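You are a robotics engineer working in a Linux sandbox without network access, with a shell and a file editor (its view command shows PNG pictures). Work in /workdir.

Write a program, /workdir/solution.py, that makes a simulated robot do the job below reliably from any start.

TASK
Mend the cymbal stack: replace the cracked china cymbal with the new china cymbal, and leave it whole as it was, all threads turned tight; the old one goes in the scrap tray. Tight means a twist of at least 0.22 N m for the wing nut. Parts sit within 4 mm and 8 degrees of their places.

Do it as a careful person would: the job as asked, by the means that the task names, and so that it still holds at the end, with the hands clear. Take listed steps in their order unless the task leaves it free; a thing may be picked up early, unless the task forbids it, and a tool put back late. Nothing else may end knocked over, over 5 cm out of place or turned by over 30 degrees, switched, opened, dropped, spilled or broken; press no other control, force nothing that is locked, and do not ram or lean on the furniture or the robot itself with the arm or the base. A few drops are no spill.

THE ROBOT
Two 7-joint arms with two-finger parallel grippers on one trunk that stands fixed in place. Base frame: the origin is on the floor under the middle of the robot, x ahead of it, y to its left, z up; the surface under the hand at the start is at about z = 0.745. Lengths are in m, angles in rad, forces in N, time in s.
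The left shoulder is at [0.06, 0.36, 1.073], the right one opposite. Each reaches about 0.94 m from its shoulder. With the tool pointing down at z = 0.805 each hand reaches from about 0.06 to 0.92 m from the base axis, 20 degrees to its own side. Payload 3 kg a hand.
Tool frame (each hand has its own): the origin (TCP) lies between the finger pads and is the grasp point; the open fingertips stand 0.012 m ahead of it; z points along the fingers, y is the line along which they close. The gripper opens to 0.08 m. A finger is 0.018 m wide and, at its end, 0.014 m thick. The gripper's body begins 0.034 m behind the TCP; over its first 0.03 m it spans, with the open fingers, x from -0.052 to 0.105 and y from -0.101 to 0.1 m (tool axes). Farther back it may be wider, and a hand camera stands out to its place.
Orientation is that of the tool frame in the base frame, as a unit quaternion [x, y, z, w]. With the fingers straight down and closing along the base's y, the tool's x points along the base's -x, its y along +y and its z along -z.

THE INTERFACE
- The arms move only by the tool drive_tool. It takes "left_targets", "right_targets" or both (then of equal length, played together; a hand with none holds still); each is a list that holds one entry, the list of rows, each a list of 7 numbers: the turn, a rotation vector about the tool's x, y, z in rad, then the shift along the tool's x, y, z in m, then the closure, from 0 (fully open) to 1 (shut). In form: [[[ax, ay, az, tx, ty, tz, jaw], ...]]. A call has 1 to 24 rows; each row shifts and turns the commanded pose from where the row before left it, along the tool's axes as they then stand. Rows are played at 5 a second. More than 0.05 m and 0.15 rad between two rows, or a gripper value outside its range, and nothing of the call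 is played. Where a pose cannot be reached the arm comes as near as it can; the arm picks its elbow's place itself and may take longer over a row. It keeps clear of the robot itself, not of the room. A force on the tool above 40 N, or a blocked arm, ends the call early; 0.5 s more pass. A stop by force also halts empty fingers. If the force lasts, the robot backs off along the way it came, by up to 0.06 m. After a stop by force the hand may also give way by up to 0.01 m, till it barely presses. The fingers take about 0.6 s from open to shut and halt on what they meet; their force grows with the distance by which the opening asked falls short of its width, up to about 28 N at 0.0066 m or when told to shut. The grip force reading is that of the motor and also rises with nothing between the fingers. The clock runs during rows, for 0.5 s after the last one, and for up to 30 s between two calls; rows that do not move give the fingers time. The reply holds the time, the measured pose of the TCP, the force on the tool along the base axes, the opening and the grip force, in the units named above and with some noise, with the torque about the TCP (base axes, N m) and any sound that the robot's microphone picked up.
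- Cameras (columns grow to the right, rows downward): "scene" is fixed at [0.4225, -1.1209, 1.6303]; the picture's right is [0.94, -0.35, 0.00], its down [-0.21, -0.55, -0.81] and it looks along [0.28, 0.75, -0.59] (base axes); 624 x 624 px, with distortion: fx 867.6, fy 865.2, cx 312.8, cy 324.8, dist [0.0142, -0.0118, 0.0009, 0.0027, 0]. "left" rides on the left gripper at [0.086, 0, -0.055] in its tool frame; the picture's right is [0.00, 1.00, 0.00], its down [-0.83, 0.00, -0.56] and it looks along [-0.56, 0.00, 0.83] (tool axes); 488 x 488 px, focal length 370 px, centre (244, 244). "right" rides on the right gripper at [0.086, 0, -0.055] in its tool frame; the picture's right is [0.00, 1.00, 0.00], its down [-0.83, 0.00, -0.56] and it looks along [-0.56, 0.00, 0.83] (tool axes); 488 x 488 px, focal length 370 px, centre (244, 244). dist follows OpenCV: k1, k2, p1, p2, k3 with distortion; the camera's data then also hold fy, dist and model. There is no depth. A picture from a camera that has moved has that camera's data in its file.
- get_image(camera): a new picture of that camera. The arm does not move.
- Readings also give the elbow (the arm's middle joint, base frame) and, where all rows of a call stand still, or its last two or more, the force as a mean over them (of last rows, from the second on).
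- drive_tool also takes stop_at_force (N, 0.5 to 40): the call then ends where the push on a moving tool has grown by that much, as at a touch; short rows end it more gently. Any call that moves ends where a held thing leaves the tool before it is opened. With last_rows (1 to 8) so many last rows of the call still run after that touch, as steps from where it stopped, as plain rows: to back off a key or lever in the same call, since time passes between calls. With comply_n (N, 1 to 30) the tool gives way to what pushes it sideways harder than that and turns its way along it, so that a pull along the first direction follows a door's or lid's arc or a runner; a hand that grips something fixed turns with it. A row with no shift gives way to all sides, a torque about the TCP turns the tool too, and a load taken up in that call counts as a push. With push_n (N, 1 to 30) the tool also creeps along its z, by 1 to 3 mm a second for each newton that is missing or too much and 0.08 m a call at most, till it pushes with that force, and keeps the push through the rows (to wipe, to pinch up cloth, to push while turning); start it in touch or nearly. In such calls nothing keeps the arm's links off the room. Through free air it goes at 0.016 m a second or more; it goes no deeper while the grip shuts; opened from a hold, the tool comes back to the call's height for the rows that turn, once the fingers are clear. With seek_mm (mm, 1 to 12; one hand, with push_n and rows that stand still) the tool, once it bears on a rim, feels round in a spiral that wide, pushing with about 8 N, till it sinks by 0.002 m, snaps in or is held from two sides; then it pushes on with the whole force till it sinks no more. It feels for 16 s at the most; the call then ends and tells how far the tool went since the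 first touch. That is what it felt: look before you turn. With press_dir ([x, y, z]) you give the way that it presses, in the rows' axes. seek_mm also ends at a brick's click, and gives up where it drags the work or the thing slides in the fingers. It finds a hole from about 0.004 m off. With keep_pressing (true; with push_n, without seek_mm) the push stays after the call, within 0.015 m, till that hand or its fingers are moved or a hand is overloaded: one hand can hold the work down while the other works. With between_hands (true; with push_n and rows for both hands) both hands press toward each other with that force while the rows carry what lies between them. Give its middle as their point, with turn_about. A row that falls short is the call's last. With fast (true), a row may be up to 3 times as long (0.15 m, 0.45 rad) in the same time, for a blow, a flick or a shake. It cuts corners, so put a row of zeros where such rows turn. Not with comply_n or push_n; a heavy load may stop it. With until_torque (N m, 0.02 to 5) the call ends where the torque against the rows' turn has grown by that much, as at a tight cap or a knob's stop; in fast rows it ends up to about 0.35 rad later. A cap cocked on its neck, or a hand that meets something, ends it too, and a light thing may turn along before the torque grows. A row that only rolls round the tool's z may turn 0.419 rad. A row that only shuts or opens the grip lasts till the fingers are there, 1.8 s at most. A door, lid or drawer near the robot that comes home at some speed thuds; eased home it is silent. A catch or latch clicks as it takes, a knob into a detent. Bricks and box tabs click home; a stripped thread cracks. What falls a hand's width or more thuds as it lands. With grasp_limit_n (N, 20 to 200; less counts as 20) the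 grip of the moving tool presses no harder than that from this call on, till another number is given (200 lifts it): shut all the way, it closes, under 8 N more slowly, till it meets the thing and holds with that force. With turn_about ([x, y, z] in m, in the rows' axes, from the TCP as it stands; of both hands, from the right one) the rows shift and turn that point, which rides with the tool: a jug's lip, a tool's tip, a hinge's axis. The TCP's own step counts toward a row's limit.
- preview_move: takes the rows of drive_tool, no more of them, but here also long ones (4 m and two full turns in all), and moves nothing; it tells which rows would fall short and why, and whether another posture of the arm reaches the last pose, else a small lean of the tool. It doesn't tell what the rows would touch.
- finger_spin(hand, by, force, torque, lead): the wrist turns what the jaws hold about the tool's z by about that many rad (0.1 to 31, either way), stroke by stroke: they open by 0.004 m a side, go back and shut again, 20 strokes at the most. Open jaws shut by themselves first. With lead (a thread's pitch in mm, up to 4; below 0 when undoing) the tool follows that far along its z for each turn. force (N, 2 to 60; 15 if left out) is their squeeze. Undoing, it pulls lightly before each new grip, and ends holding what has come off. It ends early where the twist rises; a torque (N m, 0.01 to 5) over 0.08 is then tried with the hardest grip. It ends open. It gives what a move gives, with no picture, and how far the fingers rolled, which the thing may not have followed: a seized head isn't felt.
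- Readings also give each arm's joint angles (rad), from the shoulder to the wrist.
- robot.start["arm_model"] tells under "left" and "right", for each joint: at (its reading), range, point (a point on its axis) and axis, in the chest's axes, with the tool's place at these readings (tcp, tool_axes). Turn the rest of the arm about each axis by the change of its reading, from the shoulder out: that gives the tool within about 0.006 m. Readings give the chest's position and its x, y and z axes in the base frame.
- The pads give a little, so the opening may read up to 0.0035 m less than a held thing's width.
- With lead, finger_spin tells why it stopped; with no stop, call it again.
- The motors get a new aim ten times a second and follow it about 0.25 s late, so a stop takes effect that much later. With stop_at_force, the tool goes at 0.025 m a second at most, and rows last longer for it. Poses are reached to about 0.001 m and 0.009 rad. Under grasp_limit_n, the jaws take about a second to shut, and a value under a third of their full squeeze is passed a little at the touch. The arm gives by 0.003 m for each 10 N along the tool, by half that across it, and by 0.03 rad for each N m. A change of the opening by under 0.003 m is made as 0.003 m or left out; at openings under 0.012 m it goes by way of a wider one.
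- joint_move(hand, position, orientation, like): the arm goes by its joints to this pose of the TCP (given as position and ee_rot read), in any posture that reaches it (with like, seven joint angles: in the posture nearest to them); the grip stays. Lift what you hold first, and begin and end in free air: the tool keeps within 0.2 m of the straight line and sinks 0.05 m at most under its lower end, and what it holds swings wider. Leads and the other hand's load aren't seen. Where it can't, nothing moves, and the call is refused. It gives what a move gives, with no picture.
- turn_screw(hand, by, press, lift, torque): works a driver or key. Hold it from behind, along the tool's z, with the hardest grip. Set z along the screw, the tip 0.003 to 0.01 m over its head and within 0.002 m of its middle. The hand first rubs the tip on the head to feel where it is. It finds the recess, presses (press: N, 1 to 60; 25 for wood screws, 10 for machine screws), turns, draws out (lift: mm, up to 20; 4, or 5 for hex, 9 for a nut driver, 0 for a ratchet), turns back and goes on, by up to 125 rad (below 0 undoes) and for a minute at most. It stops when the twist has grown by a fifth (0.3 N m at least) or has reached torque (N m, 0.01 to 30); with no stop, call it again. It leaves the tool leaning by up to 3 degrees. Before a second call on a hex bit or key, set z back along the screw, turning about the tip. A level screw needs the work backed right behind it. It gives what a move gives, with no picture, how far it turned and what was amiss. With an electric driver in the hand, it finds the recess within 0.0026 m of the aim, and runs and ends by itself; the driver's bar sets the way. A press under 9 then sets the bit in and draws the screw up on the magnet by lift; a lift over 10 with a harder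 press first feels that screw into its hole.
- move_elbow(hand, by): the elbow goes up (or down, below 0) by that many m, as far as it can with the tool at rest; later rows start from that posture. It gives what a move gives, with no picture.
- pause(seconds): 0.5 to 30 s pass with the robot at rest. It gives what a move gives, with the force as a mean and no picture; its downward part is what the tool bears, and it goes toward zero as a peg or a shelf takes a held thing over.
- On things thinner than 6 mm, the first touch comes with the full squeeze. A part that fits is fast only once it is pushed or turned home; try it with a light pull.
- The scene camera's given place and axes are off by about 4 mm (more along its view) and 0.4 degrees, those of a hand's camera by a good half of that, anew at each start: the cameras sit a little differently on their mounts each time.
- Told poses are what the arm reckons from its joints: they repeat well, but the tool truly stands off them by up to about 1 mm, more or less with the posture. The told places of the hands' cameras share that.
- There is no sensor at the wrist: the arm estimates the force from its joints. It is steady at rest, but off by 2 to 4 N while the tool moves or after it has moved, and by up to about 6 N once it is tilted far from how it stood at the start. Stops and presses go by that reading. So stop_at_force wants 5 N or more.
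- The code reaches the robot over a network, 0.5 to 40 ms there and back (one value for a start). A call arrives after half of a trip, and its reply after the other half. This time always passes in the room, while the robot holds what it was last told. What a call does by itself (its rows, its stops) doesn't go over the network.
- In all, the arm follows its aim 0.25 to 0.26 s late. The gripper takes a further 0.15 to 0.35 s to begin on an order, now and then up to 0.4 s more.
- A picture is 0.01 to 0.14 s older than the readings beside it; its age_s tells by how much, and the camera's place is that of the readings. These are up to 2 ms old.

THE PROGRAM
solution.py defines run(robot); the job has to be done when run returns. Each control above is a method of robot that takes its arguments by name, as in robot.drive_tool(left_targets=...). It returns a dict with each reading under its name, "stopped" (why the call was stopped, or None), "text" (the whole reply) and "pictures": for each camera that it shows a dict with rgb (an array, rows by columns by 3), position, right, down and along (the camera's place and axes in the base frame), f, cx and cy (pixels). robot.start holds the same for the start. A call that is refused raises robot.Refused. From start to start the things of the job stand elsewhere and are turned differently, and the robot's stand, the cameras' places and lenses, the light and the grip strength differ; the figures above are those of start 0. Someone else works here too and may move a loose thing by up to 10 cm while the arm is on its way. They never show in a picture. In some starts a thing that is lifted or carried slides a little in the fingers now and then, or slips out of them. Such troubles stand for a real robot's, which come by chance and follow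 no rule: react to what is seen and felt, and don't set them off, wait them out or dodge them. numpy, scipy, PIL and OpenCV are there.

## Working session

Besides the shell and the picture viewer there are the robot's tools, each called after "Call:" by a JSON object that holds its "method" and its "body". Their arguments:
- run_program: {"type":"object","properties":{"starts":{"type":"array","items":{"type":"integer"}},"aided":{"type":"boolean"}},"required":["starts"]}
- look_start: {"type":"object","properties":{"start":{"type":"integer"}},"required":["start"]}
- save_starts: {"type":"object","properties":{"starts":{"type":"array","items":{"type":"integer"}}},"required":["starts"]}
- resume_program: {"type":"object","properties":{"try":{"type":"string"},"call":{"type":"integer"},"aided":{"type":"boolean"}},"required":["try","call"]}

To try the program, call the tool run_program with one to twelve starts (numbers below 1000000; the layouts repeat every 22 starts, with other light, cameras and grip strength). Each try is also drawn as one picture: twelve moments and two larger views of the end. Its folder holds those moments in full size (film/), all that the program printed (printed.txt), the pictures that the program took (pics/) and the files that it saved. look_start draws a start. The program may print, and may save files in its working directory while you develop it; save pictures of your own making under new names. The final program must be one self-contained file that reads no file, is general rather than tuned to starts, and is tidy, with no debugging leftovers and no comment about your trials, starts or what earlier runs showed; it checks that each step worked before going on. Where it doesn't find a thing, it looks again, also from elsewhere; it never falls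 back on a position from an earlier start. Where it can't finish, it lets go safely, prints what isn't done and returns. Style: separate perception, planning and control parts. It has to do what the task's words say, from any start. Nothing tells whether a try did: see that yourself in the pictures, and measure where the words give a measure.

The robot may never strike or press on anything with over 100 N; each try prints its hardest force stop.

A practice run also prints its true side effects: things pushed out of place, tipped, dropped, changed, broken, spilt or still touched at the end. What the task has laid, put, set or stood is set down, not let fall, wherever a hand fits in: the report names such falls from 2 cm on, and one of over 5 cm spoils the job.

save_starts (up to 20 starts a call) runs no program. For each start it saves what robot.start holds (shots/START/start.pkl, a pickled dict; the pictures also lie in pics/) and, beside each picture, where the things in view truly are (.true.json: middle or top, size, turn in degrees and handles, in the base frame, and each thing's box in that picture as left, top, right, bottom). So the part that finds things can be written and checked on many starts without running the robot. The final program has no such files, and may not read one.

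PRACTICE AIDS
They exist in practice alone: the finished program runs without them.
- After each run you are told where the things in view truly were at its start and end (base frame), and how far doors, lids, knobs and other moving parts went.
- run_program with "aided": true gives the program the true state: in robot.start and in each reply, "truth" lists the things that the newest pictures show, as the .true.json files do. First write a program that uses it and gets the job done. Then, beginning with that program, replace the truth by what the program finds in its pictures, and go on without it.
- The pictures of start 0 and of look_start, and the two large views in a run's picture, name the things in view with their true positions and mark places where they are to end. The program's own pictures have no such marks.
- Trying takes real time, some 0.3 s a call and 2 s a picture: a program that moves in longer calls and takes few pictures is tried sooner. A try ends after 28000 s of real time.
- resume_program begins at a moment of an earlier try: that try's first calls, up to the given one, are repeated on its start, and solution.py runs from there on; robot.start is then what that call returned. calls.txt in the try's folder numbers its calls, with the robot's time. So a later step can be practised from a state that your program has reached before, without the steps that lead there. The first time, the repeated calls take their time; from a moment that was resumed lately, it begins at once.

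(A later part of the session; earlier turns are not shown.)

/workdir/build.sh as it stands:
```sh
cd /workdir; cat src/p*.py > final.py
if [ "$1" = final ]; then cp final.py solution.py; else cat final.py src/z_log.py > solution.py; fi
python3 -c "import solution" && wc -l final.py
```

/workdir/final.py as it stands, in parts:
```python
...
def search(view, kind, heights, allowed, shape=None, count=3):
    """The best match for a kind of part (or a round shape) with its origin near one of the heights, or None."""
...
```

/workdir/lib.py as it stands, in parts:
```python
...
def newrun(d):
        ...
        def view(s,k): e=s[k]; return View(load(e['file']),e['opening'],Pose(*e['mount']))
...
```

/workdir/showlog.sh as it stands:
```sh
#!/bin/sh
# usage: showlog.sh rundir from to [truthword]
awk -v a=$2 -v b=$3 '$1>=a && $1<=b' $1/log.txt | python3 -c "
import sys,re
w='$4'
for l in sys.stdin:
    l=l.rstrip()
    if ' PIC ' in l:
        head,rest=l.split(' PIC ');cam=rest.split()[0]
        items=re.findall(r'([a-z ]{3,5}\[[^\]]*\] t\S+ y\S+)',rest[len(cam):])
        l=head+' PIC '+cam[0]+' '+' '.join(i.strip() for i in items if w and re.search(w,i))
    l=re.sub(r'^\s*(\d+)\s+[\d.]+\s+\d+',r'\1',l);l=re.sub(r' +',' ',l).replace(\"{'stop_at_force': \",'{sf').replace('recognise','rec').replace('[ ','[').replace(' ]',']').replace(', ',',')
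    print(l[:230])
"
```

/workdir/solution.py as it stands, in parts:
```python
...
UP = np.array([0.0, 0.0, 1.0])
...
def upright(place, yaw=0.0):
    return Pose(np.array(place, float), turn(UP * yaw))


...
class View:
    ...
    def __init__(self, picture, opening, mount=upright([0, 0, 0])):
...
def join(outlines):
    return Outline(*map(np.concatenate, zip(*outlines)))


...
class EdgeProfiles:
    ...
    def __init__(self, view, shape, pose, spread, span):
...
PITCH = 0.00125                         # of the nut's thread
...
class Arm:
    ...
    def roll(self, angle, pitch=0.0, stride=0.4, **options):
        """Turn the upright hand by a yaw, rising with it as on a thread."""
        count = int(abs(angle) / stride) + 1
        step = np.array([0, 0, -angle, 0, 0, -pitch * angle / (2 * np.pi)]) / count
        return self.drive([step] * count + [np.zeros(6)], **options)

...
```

Call:
{"method": "resume_program", "body": {"try": "018_start17", "call": 462, "aided": true}}

```text
start 17: the program ran to its end; ended at 693 s after 75 calls; force stops 0; side effects: none; picture: runs/021_start17/film.png
truly, at the start (base frame, m): cymbal felt middle [0.785, 0.095, 0.845], turned -90.0 degrees; new china cymbal middle [0.81, -0.15, 0.796], turned -90.0 degrees; small bell cymbal middle [0.785, 0.095, 0.823], turned -90.0 degrees; wing nut middle [0.785, 0.095, 0.865], turned -90.0 degrees; cracked china cymbal middle [0.785, 0.095, 0.801], turned -90.0 degrees; scrap top [0.865, -0.377, 0.758], turned -90.0 degrees; cymbal kit board middle [0.85, -0.15, 0.783], turned -90.0 degrees; table cymbal stand middle [0.785, 0.095, 0.81], turned -90.0 degrees; scrap tray middle [0.865, -0.377, 0.766], turned -90.0 degrees
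truly, at the end (base frame, m): cymbal felt middle [0.785, 0.094, 0.844], turned -89.0 degrees; new china cymbal middle [0.784, 0.094, 0.799], turned -62.0 degrees; small bell cymbal middle [0.784, 0.095, 0.822], turned -91.0 degrees; wing nut middle [0.785, 0.094, 0.864], turned -129.0 degrees; cracked china cymbal middle [0.866, -0.378, 0.773], turned -136.0 degrees; scrap top [0.865, -0.378, 0.758], turned -90.0 degrees; table cymbal stand middle [0.785, 0.094, 0.81], turned -91.0 degrees; cymbal kit board middle [0.85, -0.15, 0.783], turned -90.0 degrees; yellow band t-shirt middle [0.962, 0.358, 0.78], its own corners (two of the hem, then the upper outer ends) [[1.004, 0.384, 0.746], [0.964, 0.347, 0.746], [0.849, 0.385, 0.746], [0.932, 0.394, 0.746]], the middle of its top edge [0.93, 0.379, 0.803], 16% lying open; scrap tray middle [0.865, -0.378, 0.766], turned -90.0 degrees
start -0.001999999333333946 0.03 [('cymbal', -88.0, 844.0), ('wing n', 27.0, 864.0), ('table ', -90.0, 810.0)]
-69.2 -0.07 -0.08 [('cymbal', -88.0, 844.0), ('wing n', -40.0, 864.0), ('table ', -90.0, 810.0)]
-74.6 0.13 0.05 [('cymbal', -88.0, 844.0), ('wing n', -45.0, 864.0), ('table ', -90.0, 810.0)]
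-80.4 0.05 0.04 [('cymbal', -88.0, 844.0), ('wing n', -51.0, 864.0), ('table ', -90.0, 810.0)]
-86.1 0.05 0.04 [('cymbal', -88.0, 844.0), ('wing n', -57.0, 864.0), ('table ', -90.0, 810.0)]
-91.8 0.1 0.06 [('cymbal', -88.0, 844.0), ('wing n', -62.0, 864.0), ('table ', -90.0, 810.0)]
-97.1 0.19 0.1 [('cymbal', -88.0, 844.0), ('wing n', -68.0, 864.0), ('table ', -90.0, 810.0)]
-103.0 0.16 0.09 [('cymbal', -88.0, 844.0), ('wing n', -73.0, 864.0), ('table ', -90.0, 810.0)]
-108.8 0.08 0.0 [('cymbal', -88.0, 844.0), ('wing n', -79.0, 864.0), ('table ', -90.0, 810.0)]
-114.3 0.15 0.04 [('cymbal', -88.0, 844.0), ('wing n', -84.0, 864.0), ('table ', -90.0, 810.0)]
-120.4 0.17 0.1 [('cymbal', -89.0, 844.0), ('wing n', -90.0, 864.0), ('table ', -90.0, 810.0)]
-125.7 0.18 0.05 [('cymbal', -89.0, 844.0), ('wing n', -96.0, 864.0), ('table ', -90.0, 810.0)]
-131.8 0.16 0.06 [('cymbal', -89.0, 844.0), ('wing n', -102.0, 863.0), ('table ', -90.0, 810.0)]
-137.1 0.48 0.08 [('cymbal', -89.0, 844.0), ('wing n', -107.0, 863.0), ('table ', -90.0, 810.0)]
-143.2 0.28 0.19 [('cymbal', -89.0, 844.0), ('wing n', -113.0, 863.0), ('table ', -90.0, 810.0)]
-147.7 0.74 0.39 [('cymbal', -89.0, 844.0), ('wing n', -117.0, 863.0), ('table ', -90.0, 810.0)]
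-154.5 0.04 0.03 [('cymbal', -89.0, 844.0), ('wing n', -124.0, 863.0), ('table ', -91.0, 810.0)]
-159.1 0.71 0.43 [('cymbal', -89.0, 844.0), ('wing n', -129.0, 863.0), ('table ', -91.0, 810.0)]
open 0.05 [('cymbal', -89.0, 844.0), ('wing n', -129.0, 864.0), ('table ', -91.0, 810.0)]
```

```bash
cd /workdir && sh build.sh final && cat >> solution.py <<'EOF'

def run(robot):
    st = dict(robot.start)
    Arm.__init__.__globals__['find_mount'] = lambda p: (upright([0,0,0]), 1.0)
    st['pictures'] = {'left': None}
    class R:
        start = st
        def __getattr__(s, n):
            def f(**k):
                s.last = getattr(robot, n)(**k); return s.last
            return f
    rb = R(); arm = Arm(rb, 'left'); arm.closure = 1.0
    def yaws():
        t = robot.get_image(camera='left')['truth']; return [int(x['yaw']) for x in t if 'nut' in x['name'] or 'stand' in x['name']]
    first = True
    for stride, thr in [(0.14,0.15),(0.03,0.15),(0.14,0.25),(0.03,0.25),(0.14,0.4),(0.03,0.4),(0.14,0.55),(0.03,0.55),(0.14,0.7)]:
        out = []
        for k in range(3):
            stop = arm.roll(-3.2 - arm.yaw, PITCH, stride=stride, until_torque=thr)
            if first and stop: print(rb.last['text'][-420:]); first = False
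            out.append((round(np.degrees(arm.yaw)), rb.last['left_moment'][2], yaws()))
            if not stop: break
        print(stride, thr, out)
        arm.roll(1.3 - arm.yaw, PITCH); print('   back', yaws(), end=' ')
        arm.roll(0.0 - arm.yaw, PITCH); print(yaws())
EOF
```

```text
1114 final.py
```

Call:
{"method": "resume_program", "body": {"try": "018_start17", "call": 462, "aided": true}}

```text
start 17: the program ran to its end; ended at 763 s after 95 calls; force stops 0; side effects: cs nut is still touched; picture: runs/022_start17/film.png
truly, at the start (base frame, m): cymbal felt middle [0.785, 0.095, 0.845], turned -90.0 degrees; new china cymbal middle [0.81, -0.15, 0.796], turned -90.0 degrees; small bell cymbal middle [0.785, 0.095, 0.823], turned -90.0 degrees; wing nut middle [0.785, 0.095, 0.865], turned -90.0 degrees; cracked china cymbal middle [0.785, 0.095, 0.801], turned -90.0 degrees; scrap top [0.865, -0.377, 0.758], turned -90.0 degrees; cymbal kit board middle [0.85, -0.15, 0.783], turned -90.0 degrees; table cymbal stand middle [0.785, 0.095, 0.81], turned -90.0 degrees; scrap tray middle [0.865, -0.377, 0.766], turned -90.0 degrees
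truly, at the end (base frame, m): cymbal felt middle [0.784, 0.095, 0.844], turned -132.0 degrees; new china cymbal middle [0.783, 0.096, 0.8], turned -104.0 degrees; small bell cymbal middle [0.784, 0.096, 0.822], turned -133.0 degrees; wing nut middle [0.784, 0.095, 0.864], turned 30.0 degrees; cracked china cymbal middle [0.866, -0.378, 0.773], turned -136.0 degrees; scrap top [0.865, -0.377, 0.758], turned -90.0 degrees; table cymbal stand middle [0.784, 0.095, 0.81], turned -133.0 degrees; cymbal kit board middle [0.85, -0.15, 0.783], turned -90.0 degrees; yellow band t-shirt middle [0.962, 0.358, 0.78], its own corners (two of the hem, then the upper outer ends) [[1.004, 0.384, 0.746], [0.964, 0.347, 0.746], [0.849, 0.385, 0.746], [0.932, 0.394, 0.746]], the middle of its top edge [0.93, 0.379, 0.803], 16% lying open; scrap tray middle [0.865, -0.377, 0.766], turned -90.0 degrees
0799
right_grasp_force: 0.0
right_joint angles: [-0.044, -0.049, 0.014, 2.599, 0.031, -0.012, -3.163]
right_elbow: [0.127, -0.3621, 1.3932]
left joints allow a turn about the tool's z of: [2.443, -3.665]
chest position: [0.0, 0.0, 1.0729]
chest axes: [[1.0, 0.0, 0.0], [0.0, 1.0, -0.0001], [0.0, 0.0001, 1.0]]
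stopped in row 14 (left hand): the torque grew by the amount asked; the commanded pose is now the measured one
0.14 0.15 [(-97, 0.04, [-68, -90]), (-106, -0.11, [-80, -90]), (-110, -0.1, [-80, -90])]
   back [45, -90] [-30, -90]
0.03 0.15 [(-6, -0.08, [-35, -90]), (-9, 0.01, [-38, -90]), (-10, -0.09, [-39, -90])]
   back [45, -90] [-30, -90]
0.14 0.25 [(-93, -0.03, [-93, -90]), (-96, -0.07, [-93, -90]), (-97, 0.1, [-94, -90])]
   back [44, -90] [-29, -90]
0.03 0.25 [(-8, 0.08, [-38, -90]), (-59, 0.09, [-58, -90]), (-65, 0.08, [-62, -90])]
   back [74, -90] [-1, -90]
0.14 0.4 [(-82, 0.09, [-78, -90]), (-129, -0.16, [-102, -90]), (-135, 0.14, [-104, -95])]
   back [72, -95] [-1, -95]
0.03 0.4 [(-72, 0.26, [-68, -95]), (-126, 0.18, [-96, -96]), (-129, 0.1, [-99, -96])]
   back [74, -96] [-2, -96]
0.14 0.55 [(-117, 0.03, [-87, -96]), (-142, 0.15, [-111, -100]), (-146, 0.19, [-116, -104])]
   back [104, -104] [29, -104]
0.03 0.55 [(-105, 0.28, [-74, -105]), (-105, 0.26, [-74, -105]), (-106, 0.3, [-75, -106])]
   back [104, -106] [29, -106]
0.14 0.7 [(-112, 0.08, [-81, -112]), (-114, 0.15, [-83, -120]), (-128, 0.12, [-98, -133])]
   back [104, -133] [30, -133]
```

```bash
cd /workdir && python3 - <<'EOF'
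from lib import *
r=newrun('runs/018_start17')
ks=sorted(r)
for k in ks[:14]+ks[-45:]:
    t=r[k]['truth']
    print(k,[(x['name'][:9],round(x['centre'][2]*1000,1),x.get('yaw')) for x in t if 'centre' in x and any(w in x['name'] for w in ('felt','nut','bell','china')) and abs(x['centre'][0]-.785)<.01 and abs(x['centre'][1]-.095)<.01])
print(r[ks[-1]]['truth'])
EOF
```

```text
3 [('cymbal fe', 845.0, -90.0), ('small bel', 823.0, -90.0), ('wing nut', 865.0, -90.0), ('cracked c', 801.0, -90.0)]
5 [('cymbal fe', 845.0, -90.0), ('small bel', 823.0, -90.0), ('wing nut', 865.0, -90.0), ('cracked c', 801.0, -90.0)]
7 [('cymbal fe', 845.0, -90.0), ('small bel', 823.0, -90.0), ('wing nut', 865.0, -90.0), ('cracked c', 801.0, -90.0)]
9 [('cymbal fe', 845.0, -90.0), ('small bel', 823.0, -90.0), ('wing nut', 865.0, -90.0), ('cracked c', 801.0, -90.0)]
12 [('cymbal fe', 845.0, -90.0), ('small bel', 823.0, -90.0), ('wing nut', 865.0, -90.0), ('cracked c', 801.0, -90.0)]
14 [('cymbal fe', 845.0, -90.0), ('small bel', 823.0, -90.0), ('wing nut', 865.0, -90.0), ('cracked c', 801.0, -90.0)]
16 [('cymbal fe', 845.0, -90.0), ('small bel', 823.0, -90.0), ('wing nut', 865.0, -90.0), ('cracked c', 801.0, -90.0)]
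20 [('cymbal fe', 845.0, -90.0), ('small bel', 823.0, -90.0), ('wing nut', 865.0, -90.0), ('cracked c', 801.0, -90.0)]
26 [('cymbal fe', 845.0, -90.0), ('small bel', 823.0, -90.0), ('wing nut', 865.0, 0.0), ('cracked c', 801.0, -90.0)]
33 [('cymbal fe', 845.0, -90.0), ('small bel', 823.0, -90.0), ('wing nut', 866.0, 180.0), ('cracked c', 801.0, -90.0)]
40 [('cymbal fe', 845.0, -90.0), ('small bel', 823.0, -90.0), ('wing nut', 867.0, -1.0), ('cracked c', 801.0, -90.0)]
45 [('cymbal fe', 845.0, -90.0), ('small bel', 823.0, -90.0), ('wing nut', 867.0, 179.0), ('cracked c', 801.0, -90.0)]
50 [('cymbal fe', 845.0, -90.0), ('small bel', 823.0, -90.0), ('wing nut', 868.0, 0.0), ('cracked c', 801.0, -90.0)]
55 [('cymbal fe', 845.0, -90.0), ('small bel', 823.0, -90.0), ('wing nut', 868.0, 180.0), ('cracked c', 801.0, -90.0)]
267 [('new china', 801.0, -60.0)]
272 [('new china', 801.0, -60.0)]
274 [('cymbal fe', 805.0, -90.0), ('new china', 801.0, -60.0)]
277 [('cymbal fe', 884.0, -89.0), ('new china', 801.0, -60.0)]
280 [('cymbal fe', 866.0, -89.0), ('new china', 801.0, -60.0)]
284 [('cymbal fe', 825.0, -88.0), ('new china', 801.0, -60.0)]
286 [('cymbal fe', 825.0, -88.0), ('new china', 801.0, -60.0)]
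288 [('new china', 801.0, -60.0)]
292 [('new china', 801.0, -60.0)]
296 [('new china', 801.0, -60.0)]
298 [('cymbal fe', 825.0, -88.0), ('new china', 801.0, -60.0)]
301 [('cymbal fe', 825.0, -88.0), ('new china', 801.0, -60.0), ('small bel', 865.0, -89.0)]
306 [('cymbal fe', 825.0, -88.0), ('new china', 801.0, -60.0), ('small bel', 849.0, -89.0)]
310 [('cymbal fe', 825.0, -88.0), ('new china', 801.0, -60.0), ('small bel', 823.0, -89.0)]
312 [('cymbal fe', 825.0, -88.0), ('new china', 801.0, -60.0), ('small bel', 823.0, -89.0)]
314 [('new china', 801.0, -60.0), ('small bel', 823.0, -89.0)]
318 [('new china', 801.0, -60.0), ('small bel', 823.0, -89.0)]
324 [('new china', 801.0, -60.0), ('small bel', 823.0, -89.0)]
326 [('cymbal fe', 825.0, -88.0), ('new china', 801.0, -60.0), ('small bel', 823.0, -89.0)]
329 [('cymbal fe', 885.0, -89.0), ('new china', 801.0, -60.0), ('small bel', 823.0, -89.0)]
333 [('cymbal fe', 867.0, -88.0), ('new china', 801.0, -60.0), ('small bel', 823.0, -89.0)]
337 [('cymbal fe', 845.0, -88.0), ('new china', 801.0, -60.0), ('small bel', 823.0, -89.0)]
339 [('cymbal fe', 845.0, -88.0), ('new china', 801.0, -60.0), ('small bel', 823.0, -89.0)]
341 [('cymbal fe', 845.0, -88.0), ('new china', 801.0, -60.0), ('small bel', 823.0, -89.0)]
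346 [('cymbal fe', 845.0, -88.0), ('new china', 801.0, -60.0), ('small bel', 823.0, -89.0)]
352 [('cymbal fe', 845.0, -88.0), ('new china', 801.0, -60.0), ('small bel', 823.0, -89.0)]
354 [('cymbal fe', 845.0, -88.0), ('new china', 801.0, -60.0), ('small bel', 823.0, -89.0)]
357 [('cymbal fe', 845.0, -88.0), ('new china', 801.0, -60.0), ('small bel', 823.0, -89.0), ('wing nut', 888.0, 1.0)]
361 [('cymbal fe', 845.0, -88.0), ('new china', 801.0, -60.0), ('small bel', 823.0, -89.0), ('wing nut', 873.0, 1.0)]
365 [('cymbal fe', 845.0, -88.0), ('new china', 801.0, -60.0), ('small bel', 823.0, -89.0), ('wing nut', 873.0, 0.0)]
372 [('cymbal fe', 845.0, -88.0), ('new china', 801.0, -60.0), ('small bel', 823.0, -89.0), ('wing nut', 872.0, -156.0)]
381 [('cymbal fe', 845.0, -88.0), ('new china', 801.0, -60.0), ('small bel', 823.0, -89.0), ('wing nut', 871.0, 27.0)]
389 [('cymbal fe', 845.0, -88.0), ('new china', 801.0, -60.0), ('small bel', 823.0, -89.0), ('wing nut', 871.0, -153.0)]
395 [('cymbal fe', 845.0, -88.0), ('new china', 801.0, -60.0), ('small bel', 823.0, -89.0), ('wing nut', 870.0, 26.0)]
402 [('cymbal fe', 845.0, -88.0), ('new china', 801.0, -60.0), ('small bel', 823.0, -89.0), ('wing nut', 870.0, -154.0)]
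407 [('cymbal fe', 845.0, -88.0), ('new china', 801.0, -60.0), ('small bel', 823.0, -89.0), ('wing nut', 869.0, 27.0)]
415 [('cymbal fe', 845.0, -88.0), ('new china', 801.0, -60.0), ('small bel', 823.0, -89.0), ('wing nut', 868.0, -154.0)]
421 [('cymbal fe', 845.0, -88.0), ('new china', 801.0, -60.0), ('small bel', 823.0, -89.0), ('wing nut', 868.0, 27.0)]
428 [('cymbal fe', 845.0, -88.0), ('new china', 801.0, -60.0), ('small bel', 823.0, -89.0), ('wing nut', 867.0, -154.0)]
434 [('cymbal fe', 845.0, -88.0), ('new china', 801.0, -60.0), ('small bel', 823.0, -89.0), ('wing nut', 866.0, 26.0)]
442 [('cymbal fe', 845.0, -88.0), ('new china', 801.0, -60.0), ('small bel', 823.0, -89.0), ('wing nut', 866.0, -154.0)]
449 [('cymbal fe', 845.0, -88.0), ('new china', 801.0, -60.0), ('small bel', 823.0, -89.0), ('wing nut', 865.0, 27.0)]
454 [('cymbal fe', 844.0, -88.0), ('new china', 800.0, -61.0), ('small bel', 822.0, -90.0), ('wing nut', 865.0, -153.0)]
460 [('cymbal fe', 844.0, -88.0), ('new china', 800.0, -61.0), ('small bel', 822.0, -90.0), ('wing nut', 864.0, 27.0)]
466 [('cymbal fe', 844.0, -88.0), ('new china', 799.0, -61.0), ('small bel', 822.0, -90.0), ('wing nut', 864.0, -80.0)]
[{'name': 'cymbal felt', 'centre': [0.784, 0.094, 0.844], 'size': [0.035, 0.035, 0.018], 'yaw': -88.0, 'tilt': 0, 'foot_top_z': [0.835, 0.853]}, {'name': 'new china cymbal', 'centre': [0.784, 0.094, 0.799], 'size': [0.177, 0.177, 0.03], 'yaw': -61.0, 'tilt': 0, 'foot_top_z': [0.784, 0.815]}, {'name': 'small bell cymbal', 'centre': [0.784, 0.095, 0.822], 'size': [0.128, 0.128, 0.026], 'yaw': -90.0, 'tilt': 0, 'foot_top_z': [0.808, 0.835]}, {'name': 'wing nut', 'centre': [0.785, 0.094, 0.864], 'size': [0.046, 0.023, 0.022], 'yaw': -80.0, 'tilt': 0, 'foot_top_z': [0.853, 0.875]}, {'name': 'cracked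 china cymbal', 'centre': [0.866, -0.378, 0.773], 'size': [0.177, 0.177, 0.03], 'yaw': -136.0, 'tilt': 0, 'foot_top_z': [0.758, 0.788]}, {'name': 'scrap', 'top': [0.865, -0.377, 0.758], 'size': [0.219, 0.219], 'yaw': -90.0}, {'name': 'table cymbal stand', 'centre': [0.785, 0.094, 0.81], 'size': [0.124, 0.124, 0.113], 'yaw': -90.0, 'tilt': 0, 'foot_top_z': [0.754, 0.867]}, {'name': 'cymbal kit board', 'centre': [0.85, -0.15, 0.783], 'size': [0.69, 0.27, 0.076], 'yaw': -90.0, 'tilt': 0, 'foot_top_z': [0.745, 0.821]}, {'name': 'yellow band t-shirt', 'centre': [0.962, 0.358, 0.78], 'corners': [[0.931, 0.249, 0.747], [1.053, 0.384, 0.79], [0.96, 0.454, 0.79], [0.847, 0.377, 0.749]], 'top_z': 0.842, 'own_corners': [[1.004, 0.384, 0.746], [0.964, 0.347, 0.746], [0.849, 0.385, 0.746], [0.932, 0.394, 0.746]], 'lies_open': 0.16, 'neck': [0.93, 0.379, 0.803]}, {'name': 'scrap tray', 'centre': [0.865, -0.377, 0.766], 'size': [0.225, 0.225, 0.025], 'yaw': -90.0, 'tilt': 0, 'foot_top_z': [0.754, 0.779]}]
```

```bash
cd /workdir && grep -n "search 0.1125\|SETBACK" runs/018_start23/log.txt | head; python3 - <<'EOF'
from lib import *
import re
ims=[]
for s in (23,17):
    d=f'runs/018_start{s}';r=newrun(d)
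    calls=[int(l.split()[0]) for l in open(d+'/log.txt') if 'search 0.1125' in l][:3]
    for k in calls:
        v=r.view(k); ims.append(np.hstack([v.rgb.astype(np.uint8)]))
from PIL import Image
Image.fromarray(np.vstack([np.hstack(ims[:3]),np.hstack(ims[3:6])])).save('m1.png')
EOF
```

```text
18:  12   22.3   19       search 0.1125 (array([ 863.6, -373. ,  776.2]), 0, 0, 0.77)
291: 202  284.8  426       search 0.1125 (array([ 864.6, -376. ,  777.5]), 90, 0, 0.74)
324: 224  314.7  453       search 0.1125 (array([ 840.5, -376. ,  776.8]), 0, 0, 0.62)
325: 224  314.7  453 !! SETBACK the cracked china is not inside the tray
331: 226  317.1  456       search 0.1125 (array([ 838.9, -375.9,  777.1]), 0, 0, 0.62)
363: 247  341.5  482 !! SETBACK the cracked china did not stay where it was set down
370: 250  346.8  487       search 0.1125 (array([ 867.1, -377.6,  772. ]), 90, 0, 0.66)
408: 274  384.9  523 !! SETBACK the cracked china was not found
```

View /workdir/m1.png

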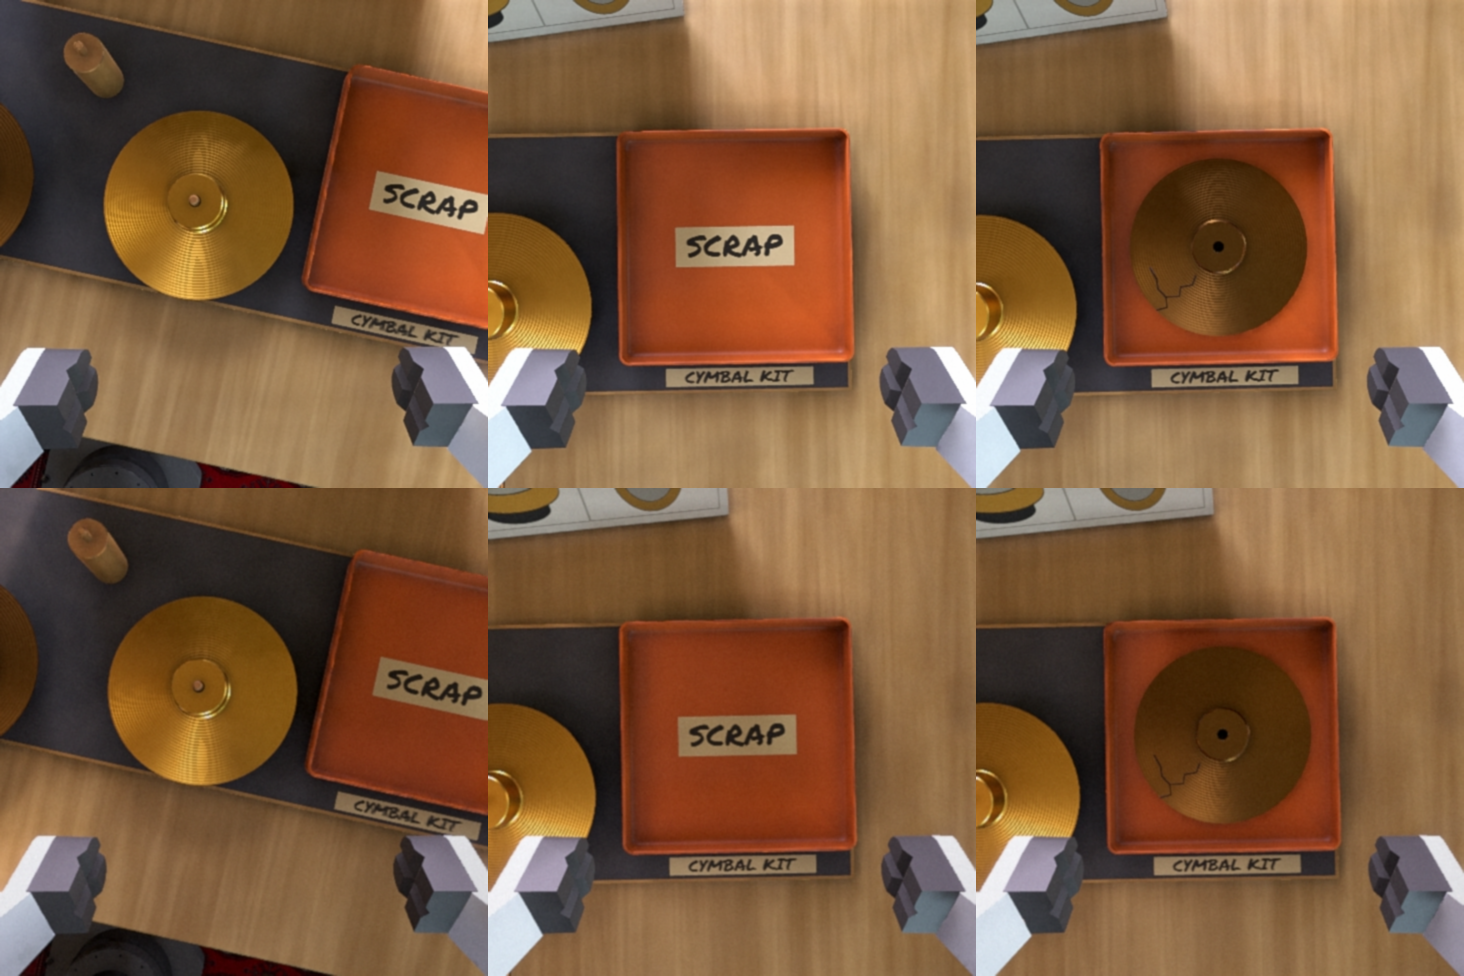

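```bash
cd /workdir && for d in runs/018_start*; do echo $d $(tail -1 $d/printed.txt | cut -c1-300); done; python3 - <<'EOF'
import glob,re
for d in sorted(glob.glob('runs/018_start*')):
    L=open(d+'/log.txt').read().split('\n');out=[]
    for i,l in enumerate(L):
        if '>> lift' in l and 'felt' in l:
            g=lambda s:re.search(r' w ([\d.]+) ([\d.-]+)',s)
            a=g(L[i-1]);b=g(L[i+1])
            out.append('%s/%s>%s/%s%s'%(a[1][2:],a[2],b[1][2:],b[2],'!' if 'held' in L[i+1]+L[i-1] else ''))
    print(d[-7:],*out)
EOF
```

```text
runs/018_start15 calls 489 sim 692.4 real 1006 []
runs/018_start16 calls 517 sim 716.2 real 1033 ['126:the top felt has slipped out of the fingers', '286:the grip on the middle felt is not as wide as it should be', '315:the middle felt does not sit in its place']
runs/018_start17 calls 474 sim 655.7 real 937 []
runs/018_start18 calls 542 sim 764.8 real 1061 ['213:the cracked china is not inside the tray', '234:something is in the way under the cracked china', '319:the middle felt is not between the fingers']
runs/018_start19 calls 461 sim 648.9 real 938 []
runs/018_start20 calls 490 sim 690.6 real 1016 ['267:the middle felt is not between the fingers']
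runs/018_start21 calls 470 sim 658.6 real 952 ['130:the top felt has slipped out of the fingers']
runs/018_start22 calls 492 sim 681.9 real 975 []
runs/018_start23 calls 277 sim 393.2 real 528 ['224:the cracked china is not inside the tray', '247:the cracked china did not stay where it was set down', '274:the cracked china was not found']
runs/018_start24 calls 278 sim 388.2 real 527 ['222:the cracked china is not inside the tray', '242:something is in the way under the cracked china', '276:the cracked china is not inside the tray']
runs/018_start25 calls 278 sim 389.4 real 523 ['222:the cracked china is not inside the tray', '241:something is in the way under the cracked china', '276:the cracked china is not inside the tray']
runs/018_start26 calls 566 sim 786.3 real 1076 ['135:the top felt has slipped out of the fingers', '233:the cracked china is not inside the tray', '253:something is in the way under the cracked china', '437:the grip on the wing nut is not as wide as it should be']
start15 0327/2.8>0327/2.0 0327/3.2>0327/3.0 0327/2.3>0327/2.2 0327/2.3>0327/3.0
start16 031/1.9>0323/0.1! 033/4.2>0333/4.4 0327/2.7>0327/3.7 0314/3.9>0314/4.0! 0304/6.0>0304/5.5! 0323/2.4>0323/3.2
start17 0322/3.7>0322/2.8 0326/2.4>0326/2.9 0326/2.4>0326/2.3 0326/2.5>0326/2.6
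start18 0326/2.9>0328/2.3 0326/2.8>0326/3.1 0326/2.8>0326/2.7 0326/1.9>0326/2.7
start19 0324/3.4>0324/3.3 0326/2.4>0329/3.2 0329/3.5>0329/3.2 0329/2.9>0329/2.8
start20 0311/4.7>0311/4.8! 0322/3.6>0322/3.3! 0328/2.8>0328/2.9 0328/3.4>0328/2.9
start21 029/23.2>0315/0.1! 0329/2.8>0329/2.4 0324/3.0>0324/3.5 0324/3.5>0324/3.4 0324/2.9>0324/2.9
start22 0331/2.8>0331/3.1 0331/3.0>0331/3.3 0334/3.8>0331/2.6 0331/3.8>0327/3.9
start23 0331/2.4>0328/2.3 033/2.8>0328/2.0
start24 0332/3.3>0331/2.8 033/3.4>0329/3.4
start25 0333/2.9>033/2.2 033/3.3>033/3.0
start26 0335/2.5>0293/0.0! 0331/2.2>0331/2.7 0331/2.9>0331/2.4 0331/3.1>0328/2.3 0331/3.0>0331/2.7
```

```bash
cd /workdir && ./showlog.sh runs/018_start16 119 127 felt; echo; ./showlog.sh runs/018_start21 124 131 felt; echo; ./showlog.sh runs/018_start26 129 136 felt; echo;  ./showlog.sh runs/018_start16 280 316 felt | cut -c1-170; grep -h "held thing" runs/018_start*/log.txt | cut -c1-60,100-300 | head -20
```

```text
119 PIC l felt[785,95,845] t0 y-90.0
119 fit rec_rod [786.4 95.1 867.4] d [0.5 0.1 0.] tilt 0.0 yaw 0 score 0.72 seen 0.91
119 fit rec_rod [786.8 94.7 867.4] d [0.4 -0.4 0.] tilt 0.0 yaw 0 score 0.71 seen 1.00
119 fit rec [786.4 95.1 854.3] d [-0.4 0.4 -0.1] tilt 0.0 yaw 0 score 0.71 seen 1.00
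119 >> reach_round top felt
120 l 1 [781.8 95.8 917.4] y-3.49 F [-1.2,0.0,0.1] Mz -0.06 w 0.0611 0.1
121 l 2 [781.4 96.7 917.6] y-3.49 F [-0.7,0.2,1.3] Mz -0.06 w 0.0611 0.0
122 l 14 [782.3 96.1 854.3] y-3.49 F [-0.8,0.0,-0.4] Mz -0.1 w 0.0611 0.0 {sf8}
123 PIC l felt[785,95,845] t0 y-90.0
123 fit rec [786.7 94.8 854.5] d [0.3 -0.3 0.3] tilt 0.0 yaw 0 score 0.67 seen 1.00
124 l 1 [783. 96.1 854.6] y-3.49 F [-1.5,-0.5,-0.6] Mz -0.12 w 0.031 1.9 ['stopped in row 1 (left hand): the held thing left the tool; the commanded pose is now the ']
124 >> lift top felt
125 l 10 [783.1 96.1 895.5] y-3.49 F [-1.3,-0.3,-0.5] Mz -0.02 w 0.0323 0.1 {sf10}
126 PIC l felt[785,95,845] t0 y-81.0
126 !! SETBACK the top felt has slipped out of the fingers
126 >> free_hand
127 l 1 [783.1 96. 895.4] y-3.49 F [-1.4,-0.3,-0.6] Mz -0.01 w 0.0799 0.1

124 PIC l felt[785,144,845] t0 y-90.0
124 fit rec [785.9 143.1 854.3] d [-0.1 0.1 -0.1] tilt 0.0 yaw 0 score 0.68 seen 1.00
125 l 2 [781.8 145.5 854.1] y-3.44 F [0.6,0.5,0.0] Mz 0.5 w 0.0582 0.0
126 l 2 [782.1 144.2 854.] y-3.44 F [0.0,0.6,-0.7] Mz 0.46 w 0.0582 0.1
127 l 2 [782.3 145.6 854.4] y-3.44 F [0.2,0.5,-0.8] Mz 0.42 w 0.0582 0.0
128 l 1 [782.2 145.5 854.6] y-3.44 F [0.2,0.7,-0.7] Mz 0.37 w 0.029 23.2 ['stopped in row 1 (left hand): the held thing left the tool; the commanded pose is now the ']
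128 >> lift top felt
129 l 10 [782. 145.5 895.1] y-3.44 F [0.4,1.5,-1.8] Mz 0.03 w 0.0315 0.1 {sf10}
130 PIC l felt[785,145,845] t0 y-90.0
130 !! SETBACK the top felt has slipped out of the fingers
130 >> free_hand
131 l 1 [782. 145.5 895.1] y-3.44 F [0.5,1.4,-1.9] Mz 0.04 w 0.08 0.0

129 l 2 [781.7 97. 853.6] y-3.49 F [-1.2,-0.8,-1.7] Mz 0.02 w 0.0585 0.2
130 l 2 [783.4 96.1 853.7] y-3.49 F [-1.2,-0.2,-1.0] Mz -0.07 w 0.0585 0.1
131 l 2 [781.9 97.1 853.9] y-3.49 F [1.6,-0.8,-2.5] Mz -0.09 w 0.0585 0.0
132 l 1 [782. 97.1 854.] y-3.49 F [1.6,-0.6,-2.5] Mz -0.1 w 0.0335 2.5
132 >> lift top felt
133 l 10 [782.3 96.2 876.6] y-3.49 F [0.0,-0.5,-2.4] Mz -0.26 w 0.0293 0.0 {sf10} ['stopped in row 6 (left hand): the held thing left the tool; the commanded pose is now the ']
134 l 10 [782. 97.5 894.5] y-3.50 F [-2.8,-1.7,-2.9] Mz 0.06 w 0.032 0.2 {sf10}
135 PIC l felt[785,95,845] t0 y-89.0
135 !! SETBACK the top felt has slipped out of the fingers
135 >> free_hand
136 l 1 [782. 97.4 894.5] y-3.50 F [-2.8,-1.7,-2.9] Mz 0.06 w 0.08 0.1

280 l 2 [631.5 375.3 843.4] y-3.12 F [-1.6,0.0,0.7] Mz -0.07 w 0.0601 0.1
281 l 18 [631.7 375.8 762.9] y-3.12 F [-1.3,-1.5,0.9] Mz 0.0 w 0.0601 0.2 {sf8}
282 PIC l felt[635,375,754] t0 y-60.0 felt[754,400,754] t0 y-57.0
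282 fit rec [636.3 375. 763.8] d [0.4 -0.3 0.8] tilt 0.0 yaw -179 score 0.75 seen 1.00
283 l 2 [631.8 375.3 763.3] y-3.12 F [-0.3,-1.8,0.5] Mz -0.02 w 0.0601 0.0
284 l 2 [631.8 375.3 763.3] y-3.12 F [-0.4,-1.8,0.5] Mz -0.02 w 0.0601 0.0
285 l 2 [631. 375.3 764.2] y-3.12 F [-0.9,-0.9,-0.1] Mz -0.08 w 0.0601 0.0
286 l 1 [630.9 375.3 764.4] y-3.12 F [-0.9,-1.0,0.0] Mz -0.08 w 0.0274 15.1 ['stopped in row 1 (left hand): the held thing left the tool; the commanded pose is now the ']
286 !! SETBACK the grip on the middle felt is not as wide as it should be
286 >> free_hand
287 l 1 [630.9 375.4 764.4] y-3.12 F [-0.9,-1.0,-0.1] Mz -0.07 w 0.0799 0.1
288 l 24 [630.6 374.3 881.5] y-3.12 F [-0.3,0.8,-0.8] Mz -0.1 w 0.0799 0.1 {sf12}
289 l 8 [630.7 374. 915.8] y-3.12 F [-2.3,-0.9,-1.1] Mz -0.1 w 0.0799 0.1 {sf12}
289 >> free_hand
289 >> put_on middle felt
289 >> sight_stack
290 l 12 [782.3 95.9 916.7] y-3.49 F [-1.2,-0.5,0.3] Mz -0.09 w 0.0799 0.0
291 PIC l felt[785,95,805] t0 y-90.0 felt[754,400,754] t0 y-57.0
291 fit rec_rod [785.5 95. 867.4] d [-1.1 0.4 0.] tilt 0.0 yaw 0 score 0.64 seen 0.98
291 fit rec_rod [786.7 94.7 867.4] d [1.2 -0.3 0.] tilt 0.0 yaw 0 score 0.62 seen 1.00
291 >> locate middle felt
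292 l 12 [631.9 375.1 842.4] y-3.11 F [0.1,0.1,0.2] Mz -0.11 w 0.0799 0.1
293 PIC l felt[634,375,754] t0 y-59.0 felt[754,400,754] t0 y-57.0
293 fit rec [635.7 375.6 763.] d [-0.5 0.5 -0.8] tilt 0.0 yaw -179 score 0.80 seen 1.00
293 >> reach_round middle felt
294 l 1 [631.9 375.2 842.4] y-3.11 F [0.1,-0.1,0.2] Mz -0.09 w 0.0597 0.1
295 l 2 [631. 375.4 842.4] y-3.11 F [-1.5,-0.3,0.1] Mz -0.16 w 0.0597 0.0
296 l 17 [632.1 374.7 762.9] y-3.11 F [-2.2,0.3,0.5] Mz -0.1 w 0.0597 0.0 {sf8}
297 PIC l felt[634,375,754] t0 y-59.0 felt[754,400,754] t0 y-57.0
297 fit rec [636. 375.3 763.9] d [0.3 -0.3 0.9] tilt 0.0 yaw -179 score 0.74 seen 1.00
298 l 2 [631.9 375.8 762.8] y-3.11 F [-1.4,-0.5,0.7] Mz -0.05 w 0.0597 0.0
299 l 2 [631.9 374.6 763.8] y-3.11 F [-1.8,-0.4,-0.7] Mz -0.05 w 0.0597 0.1
300 l 2 [631.4 375.9 764.] y-3.11 F [-0.7,-0.5,-0.3] Mz -0.01 w 0.0597 0.0
301 l 1 [630.7 375.3 764.2] y-3.11 F [-0.8,0.0,-0.4] Mz -0.04 w 0.0314 3.9 ['stopped in row 1 (left hand): the held thing left the tool; the commanded pose is now the ']
301 >> lift middle felt
302 l 9 [630.4 375.6 803.] y-3.11 F [0.1,0.2,1.1] Mz -0.01 w 0.0314 4.0 {sf10}
303 PIC l felt[633,376,793] t0 y-59.0 felt[754,400,754] t0 y-57.0
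303 fit rec [635.2 375.4 803.2] d [-0.8 0.1 0.6] tilt 0.8 yaw -179 score 0.68 seen 0.82
303 >> thread_on middle felt
303 >> aim_at_rod middle felt
304 l 13 [742. 110.6 898.8] y-3.49 F [-1.5,-0.3,0.4] Mz -0.22 w 0.0314 3.8
305 PIC l felt[785,95,805] t0 y-90.0 felt[745,110,888] t0 y-80.0 felt[754,400,754] t0 y-57.0
305 fit rec [746.7 109.1 898.9] d [0. -0. 0.1] tilt 1.3 yaw 160 score 0.69 seen 0.82
305 fit rec_rod [785.5 94.8 867.4] d [-1.2 0. 0.] tilt 0.0 yaw 0 score 0.66 seen 0.88
305 fit rec_rod [786.1 94.6 867.4] d [0.6 -0.2 0.] tilt 0.0 yaw 0 score 0.66 seen 1.00
306 l 4 [781.3 96.6 897.8] y-3.49 F [-2.1,-0.5,0.4] Mz -0.09 w 0.0314 3.8
307 l 2 [781.7 95.5 894.7] y-3.49 F [-1.4,0.7,0.0] Mz -0.11 w 0.0314 3.8 {sf8}
308 PIC l felt[784,94,884] t0 y-80.0 felt[754,400,754] t0 y-57.0
308 fit rec [786.1 94.1 894.8] d [-0.1 0. -0.3] tilt 1.5 yaw 160 score 0.70 seen 0.82
309 l 2 [782.1 95.7 888.2] y-3.49 F [-1.6,0.6,0.5] Mz -0.11 w 0.0314 3.1
310 l 7 [781.5 96.7 877.9] y-3.49 F [-0.7,0.2,0.9] Mz 0.06 w 0.0314 3.9 {sf6}
311 PIC l felt[784,95,867] t0 y-80.0 felt[754,400,754] t0 y-57.0
311 fit rec [785.8 95.1 877.2] d [-0. 0. -0.1] tilt 1.8 yaw 160 score 0.68 seen 0.82
312 l 10 [781.8 96.4 835.3] y-3.49 F [-1.8,0.1,1.8] Mz -0.1 w 0.0314 3.8 {sf8}
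313 l 1 [781.7 96.5 835.1] y-3.49 F [-2.5,-0.5,0.8] Mz -0.04 w 0.0604 0.0
313 >> sight_stack
314 l 4 [780.8 94.8 917.7] y-3.49 F [-2.1,0.4,1.1] Mz -0.13 w 0.0604 0.0
315 PIC l felt[784,95,825] t0 y-79.0 felt[754,400,754] t0 y-57.0
315 fit rec_rod [785.8 94.8 867.4] d [-0.2 0.2 0.] tilt 0.0 yaw 0 score 0.63 seen 0.93
315 fit rec_rod [786.7 94.4 867.4] d [0.8 -0.4 0.] tilt 0.0 yaw 0 score 0.65 seen 1.00
315 fit rec [785.8 95.1 831.3] d [-0.9 0.7 -3.] tilt 5.4 yaw 0 score 0.70 seen 1.00
315 !! SETBACK the middle felt does not sit in its place
315 >> free_hand
316 l 1 [780.8 94.8 917.5] y-3.50 F [-0.5,0.2,-0.4] Mz -0.11 w 0.0799 0.0
316 >> free_hand
316 >> put_on middle felt
316 >> sight_stack
 124  178.3  306    l 1 [783.   96.1 854.6] y-3.49 F [-1.5, pped in row 1 (left hand): the held thing left the tool; the commanded pose is now the ']
 286  391.6  527    l 1 [630.9 375.3 764.4] y-3.12 F [-0.9, opped in row 1 (left hand): the held thing left the tool; the commanded pose is now the ']
 301  416.1  544    l 1 [630.7 375.3 764.2] y-3.11 F [-0.8, pped in row 1 (left hand): the held thing left the tool; the commanded pose is now the ']
 328  445.2  580    l 1 [781.5  96.2 834.5] y-3.49 F [-1.5, ped in row 1 (left hand): the held thing left the tool; the commanded pose is now the ']
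 123  180.6  319    l 1 [783.1 195.2 854.9] y-3.37 F [1.0, 2ed in row 1 (left hand): the held thing left the tool; the commanded pose is now the ']
 160  228.5  372    l 14 [782.9 194.9 839.4] y-3.37 F [-0.1,_at_force': 10} ['stopped in row 2 (left hand): the held thing left the tool; the commanded pose is now the ']
 128  180.7  298    l 1 [782.2 145.5 854.6] y-3.44 F [0.2, 0ed in row 1 (left hand): the held thing left the tool; the commanded pose is now the ']
 133  189.6  308    l 10 [782.3  96.2 876.6] y-3.49 F [0.0, p_at_force': 10} ['stopped in row 6 (left hand): the held thing left the tool; the commanded pose is now the ']
```

```bash
cd /workdir && sh build.sh final && cat >> solution.py <<'EOF'

def run(robot):
    st = dict(robot.start)
    def call(ws, **k):
        r = robot.drive_tool(left_targets=[[[0,0,0,0,0,0,1-w/0.08] for w in ws]], **k)
        return r
    def show(r): return '%.1f/%.1f%s' % (r['left_opening']*1000, r['left_grasp_force'], '!' if r['stopped'] else '')
    for name, seq in [('single', [[0.032]]), ('two', [[0.040],[0.032]]), ('two38', [[0.038],[0.032]]), ('ramp', [[0.05,0.042,0.038,0.036,0.034,0.032,0.032]]), ('two33', [[0.039],[0.033]])]:
        out = []
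        for i in range(6):
            for ws in seq: r = call(ws)
            a = show(r); r = call([seq[-1][-1]]*3); out.append(a + '>' + show(r))
            call([0.06])
        print(name, *out)
EOF
```

```text
1114 final.py
```

Call:
{"method": "resume_program", "body": {"try": "018_start16", "call": 123, "aided": true}}

```text
start 16: the program ran to its end; ended at 311 s after 108 calls; force stops 0; side effects: none; picture: runs/023_start16/film.png
truly, at the start (base frame, m): cymbal felt middle [0.785, 0.095, 0.845], turned -90.0 degrees; new china cymbal middle [0.81, -0.15, 0.796], turned -90.0 degrees; small bell cymbal middle [0.785, 0.095, 0.823], turned -90.0 degrees; wing nut middle [0.785, 0.095, 0.865], turned -90.0 degrees; cracked china cymbal middle [0.785, 0.095, 0.801], turned -90.0 degrees; scrap top [0.865, -0.377, 0.758], turned -90.0 degrees; cymbal kit board middle [0.85, -0.15, 0.783], turned -90.0 degrees; scrap tray middle [0.865, -0.377, 0.766], turned -90.0 degrees; table cymbal stand middle [0.785, 0.095, 0.81], turned -90.0 degrees
truly, at the end (base frame, m): cymbal felt middle [0.785, 0.095, 0.845], turned -79.0 degrees; new china cymbal middle [0.81, -0.15, 0.796], turned -90.0 degrees; small bell cymbal middle [0.785, 0.095, 0.823], turned -90.0 degrees; cracked china cymbal middle [0.785, 0.095, 0.801], turned -90.0 degrees; scrap top [0.865, -0.377, 0.758], turned -90.0 degrees; table cymbal stand middle [0.785, 0.095, 0.81], turned -90.0 degrees; cymbal kit board middle [0.85, -0.15, 0.783], turned -90.0 degrees; yellow band t-shirt middle [0.962, 0.358, 0.78], its own corners (two of the hem, then the upper outer ends) [[1.004, 0.385, 0.746], [0.964, 0.348, 0.746], [0.849, 0.385, 0.746], [0.932,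 0.394, 0.746]], the middle of its top edge [0.93, 0.379, 0.803], 16% lying open; scrap tray middle [0.865, -0.377, 0.766], turned -90.0 degrees
single 31.4/5.7!>31.4/5.3 31.4/25.2>29.0/20.5! 29.0/19.5!>30.4/23.4 31.4/25.9>29.0/20.3! 31.0/5.1!>31.0/5.6 29.0/20.9!>32.3/3.8
two 29.0/20.3!>29.0/20.1 31.4/4.6!>31.4/4.9 28.7/20.9!>28.7/19.4 32.7/2.5>32.3/3.2 32.3/3.4>32.3/2.9 28.7/19.9!>32.7/2.8
two38 32.3/2.5>32.3/2.7 32.0/3.2!>32.0/2.9 31.7/3.8!>31.7/4.3 32.3/2.9>32.3/2.7 31.4/4.0!>31.4/4.3 28.4/18.8!>32.0/25.0
ramp 28.7/19.6!>31.7/0.1 31.7/2.8!>31.7/3.1 31.7/3.1!>31.7/3.2 31.0/4.5!>31.0/4.1 32.0/2.9!>32.0/2.8 28.7/19.5!>32.0/3.3
two33 33.3/1.8>33.3/2.3 33.7/0.2>32.7/1.7 33.3/1.7>33.7/2.6 28.7/16.0!>33.7/2.2 32.3/2.7!>32.3/2.4 28.7/15.6!>32.7/1.9
```

```bash
cd /workdir && sh build.sh final && cat >> solution.py <<'EOF'

def run(robot):
    st = dict(robot.start)
    def call(ws, **k):
        return robot.drive_tool(left_targets=[[[0,0,0,0,0,0,1-w/0.08] for w in ws]], **k)
    r = call([0.06]); R = Rotation.from_quat(r['left_ee_rot']).as_matrix(); p0 = np.array(r['left_position'])
    def move(r, to, w, n, **k):
        d = R.T @ (to - np.array(r['left_position'])) / n
        return robot.drive_tool(left_targets=[[[0,0,0,*map(float,d),1-w/0.08]]*n + [[0,0,0,0,0,0,1-w/0.08]]], **k)
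    def show(r): return '%.1f/%.1f%s' % (r['left_opening']*1000, r['left_grasp_force'], '!' if r['stopped'] else '')
    for w in (0.033, 0.032, 0.031, 0.030, 0.028):
        out = []
        for i in range(6):
            for tries in range(5):
                call([0.039]); call([w]); r = call([w]*3)
                if not r['stopped'] and 1.2 < r['left_grasp_force'] < 12 and abs(r['left_opening'] - w) < 0.002: break
            a = show(r); r = move(r, p0 + UP*0.022, w, 5, stop_at_force=10); b = show(r); fz = r['left_wrist_force'][2]
            z = max(x['centre'][2] for x in robot.get_image(camera='left')['truth'] if 'felt' in x['name'])
            out.append('%d:%s>%s F%.0f z%d' % (tries, a, b, fz, round(z*1000-845)))
            r = move(r, p0, w, 5, stop_at_force=10); call([0.05])
        print(w, ' | '.join(out))
EOF
```

```text
1114 final.py
```

Call:
{"method": "resume_program", "body": {"try": "018_start16", "call": 123, "aided": true}}

```text
start 16: the program ran to its end; ended at 552 s after 334 calls; force stops 1, the hardest at 40 N; side effects: none; picture: runs/024_start16/film.png
truly, at the start (base frame, m): cymbal felt middle [0.785, 0.095, 0.845], turned -90.0 degrees; new china cymbal middle [0.81, -0.15, 0.796], turned -90.0 degrees; small bell cymbal middle [0.785, 0.095, 0.823], turned -90.0 degrees; wing nut middle [0.785, 0.095, 0.865], turned -90.0 degrees; cracked china cymbal middle [0.785, 0.095, 0.801], turned -90.0 degrees; scrap top [0.865, -0.377, 0.758], turned -90.0 degrees; cymbal kit board middle [0.85, -0.15, 0.783], turned -90.0 degrees; scrap tray middle [0.865, -0.377, 0.766], turned -90.0 degrees; table cymbal stand middle [0.785, 0.095, 0.81], turned -90.0 degrees
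truly, at the end (base frame, m): cymbal felt middle [0.785, 0.095, 0.845], turned -79.0 degrees; new china cymbal middle [0.81, -0.15, 0.796], turned -90.0 degrees; small bell cymbal middle [0.787, 0.095, 0.823], turned -91.0 degrees; cracked china cymbal middle [0.786, 0.094, 0.801], turned -90.0 degrees; scrap top [0.865, -0.377, 0.758], turned -90.0 degrees; table cymbal stand middle [0.785, 0.095, 0.81], turned -90.0 degrees; cymbal kit board middle [0.85, -0.15, 0.783], turned -90.0 degrees; yellow band t-shirt middle [0.962, 0.358, 0.78], its own corners (two of the hem, then the upper outer ends) [[1.004, 0.385, 0.746], [0.964, 0.348, 0.746], [0.849, 0.385, 0.746], [0.932, 0.394, 0.746]], the middle of its top edge [0.93, 0.379, 0.803], 16% lying open; scrap tray middle [0.865, -0.377, 0.766], turned -90.0 degrees
0.033 2:33.7/2.9>33.7/2.1 F1 z21 | 0:32.3/3.0>32.3/2.9 F1 z22 | 0:33.3/1.6>33.3/1.8 F0 z21 | 0:32.3/2.5>32.3/2.5 F1 z23 | 0:33.3/2.3>33.3/1.5 F1 z22 | 0:33.7/1.7>33.3/1.9 F0 z23
0.032 1:32.7/2.3>32.7/2.7 F-1 z22 | 0:32.7/2.6>32.7/2.3 F-1 z22 | 0:32.3/2.4>32.3/2.3 F-1 z22 | 1:32.3/2.5>32.3/2.6 F0 z22 | 0:32.7/1.9>32.3/2.5 F1 z22 | 2:32.3/2.4>32.3/2.3 F2 z22
0.031 0:31.7/3.9>31.7/4.0 F0 z22 | 1:31.7/3.4>31.7/3.3 F0 z22 | 1:30.4/6.0>30.4/5.8 F-1 z21 | 4:31.7/3.3>31.7/3.9 F0 z23 | 0:31.0/3.8>28.1/21.4! F-1 z0 | 1:30.4/6.5>30.4/5.8 F-1 z22
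0.03 4:28.1/23.6>28.4/24.5! F-1 z1 | 4:28.1/23.3>30.4/0.1 F-1 z0 | 4:29.7/0.7>29.7/0.0 F0 z0 | 4:27.7/22.4>30.0/0.1 F-0 z0 | 4:27.7/22.2>29.4/0.1 F-1 z0 | 0:31.0/4.6>31.0/4.7 F-1 z9
0.028 0:29.0/7.7>29.0/7.8 F-2 z11 | 4:28.1/0.0>28.1/0.2 F1 z0 | 0:29.0/7.5>29.0/7.3 F-1 z8 | 1:29.0/8.1>29.4/6.8 F1 z10 | 2:29.0/8.0>29.0/8.1 F0 z8 | 1:29.4/7.2>29.4/6.7 F-0 z9
```

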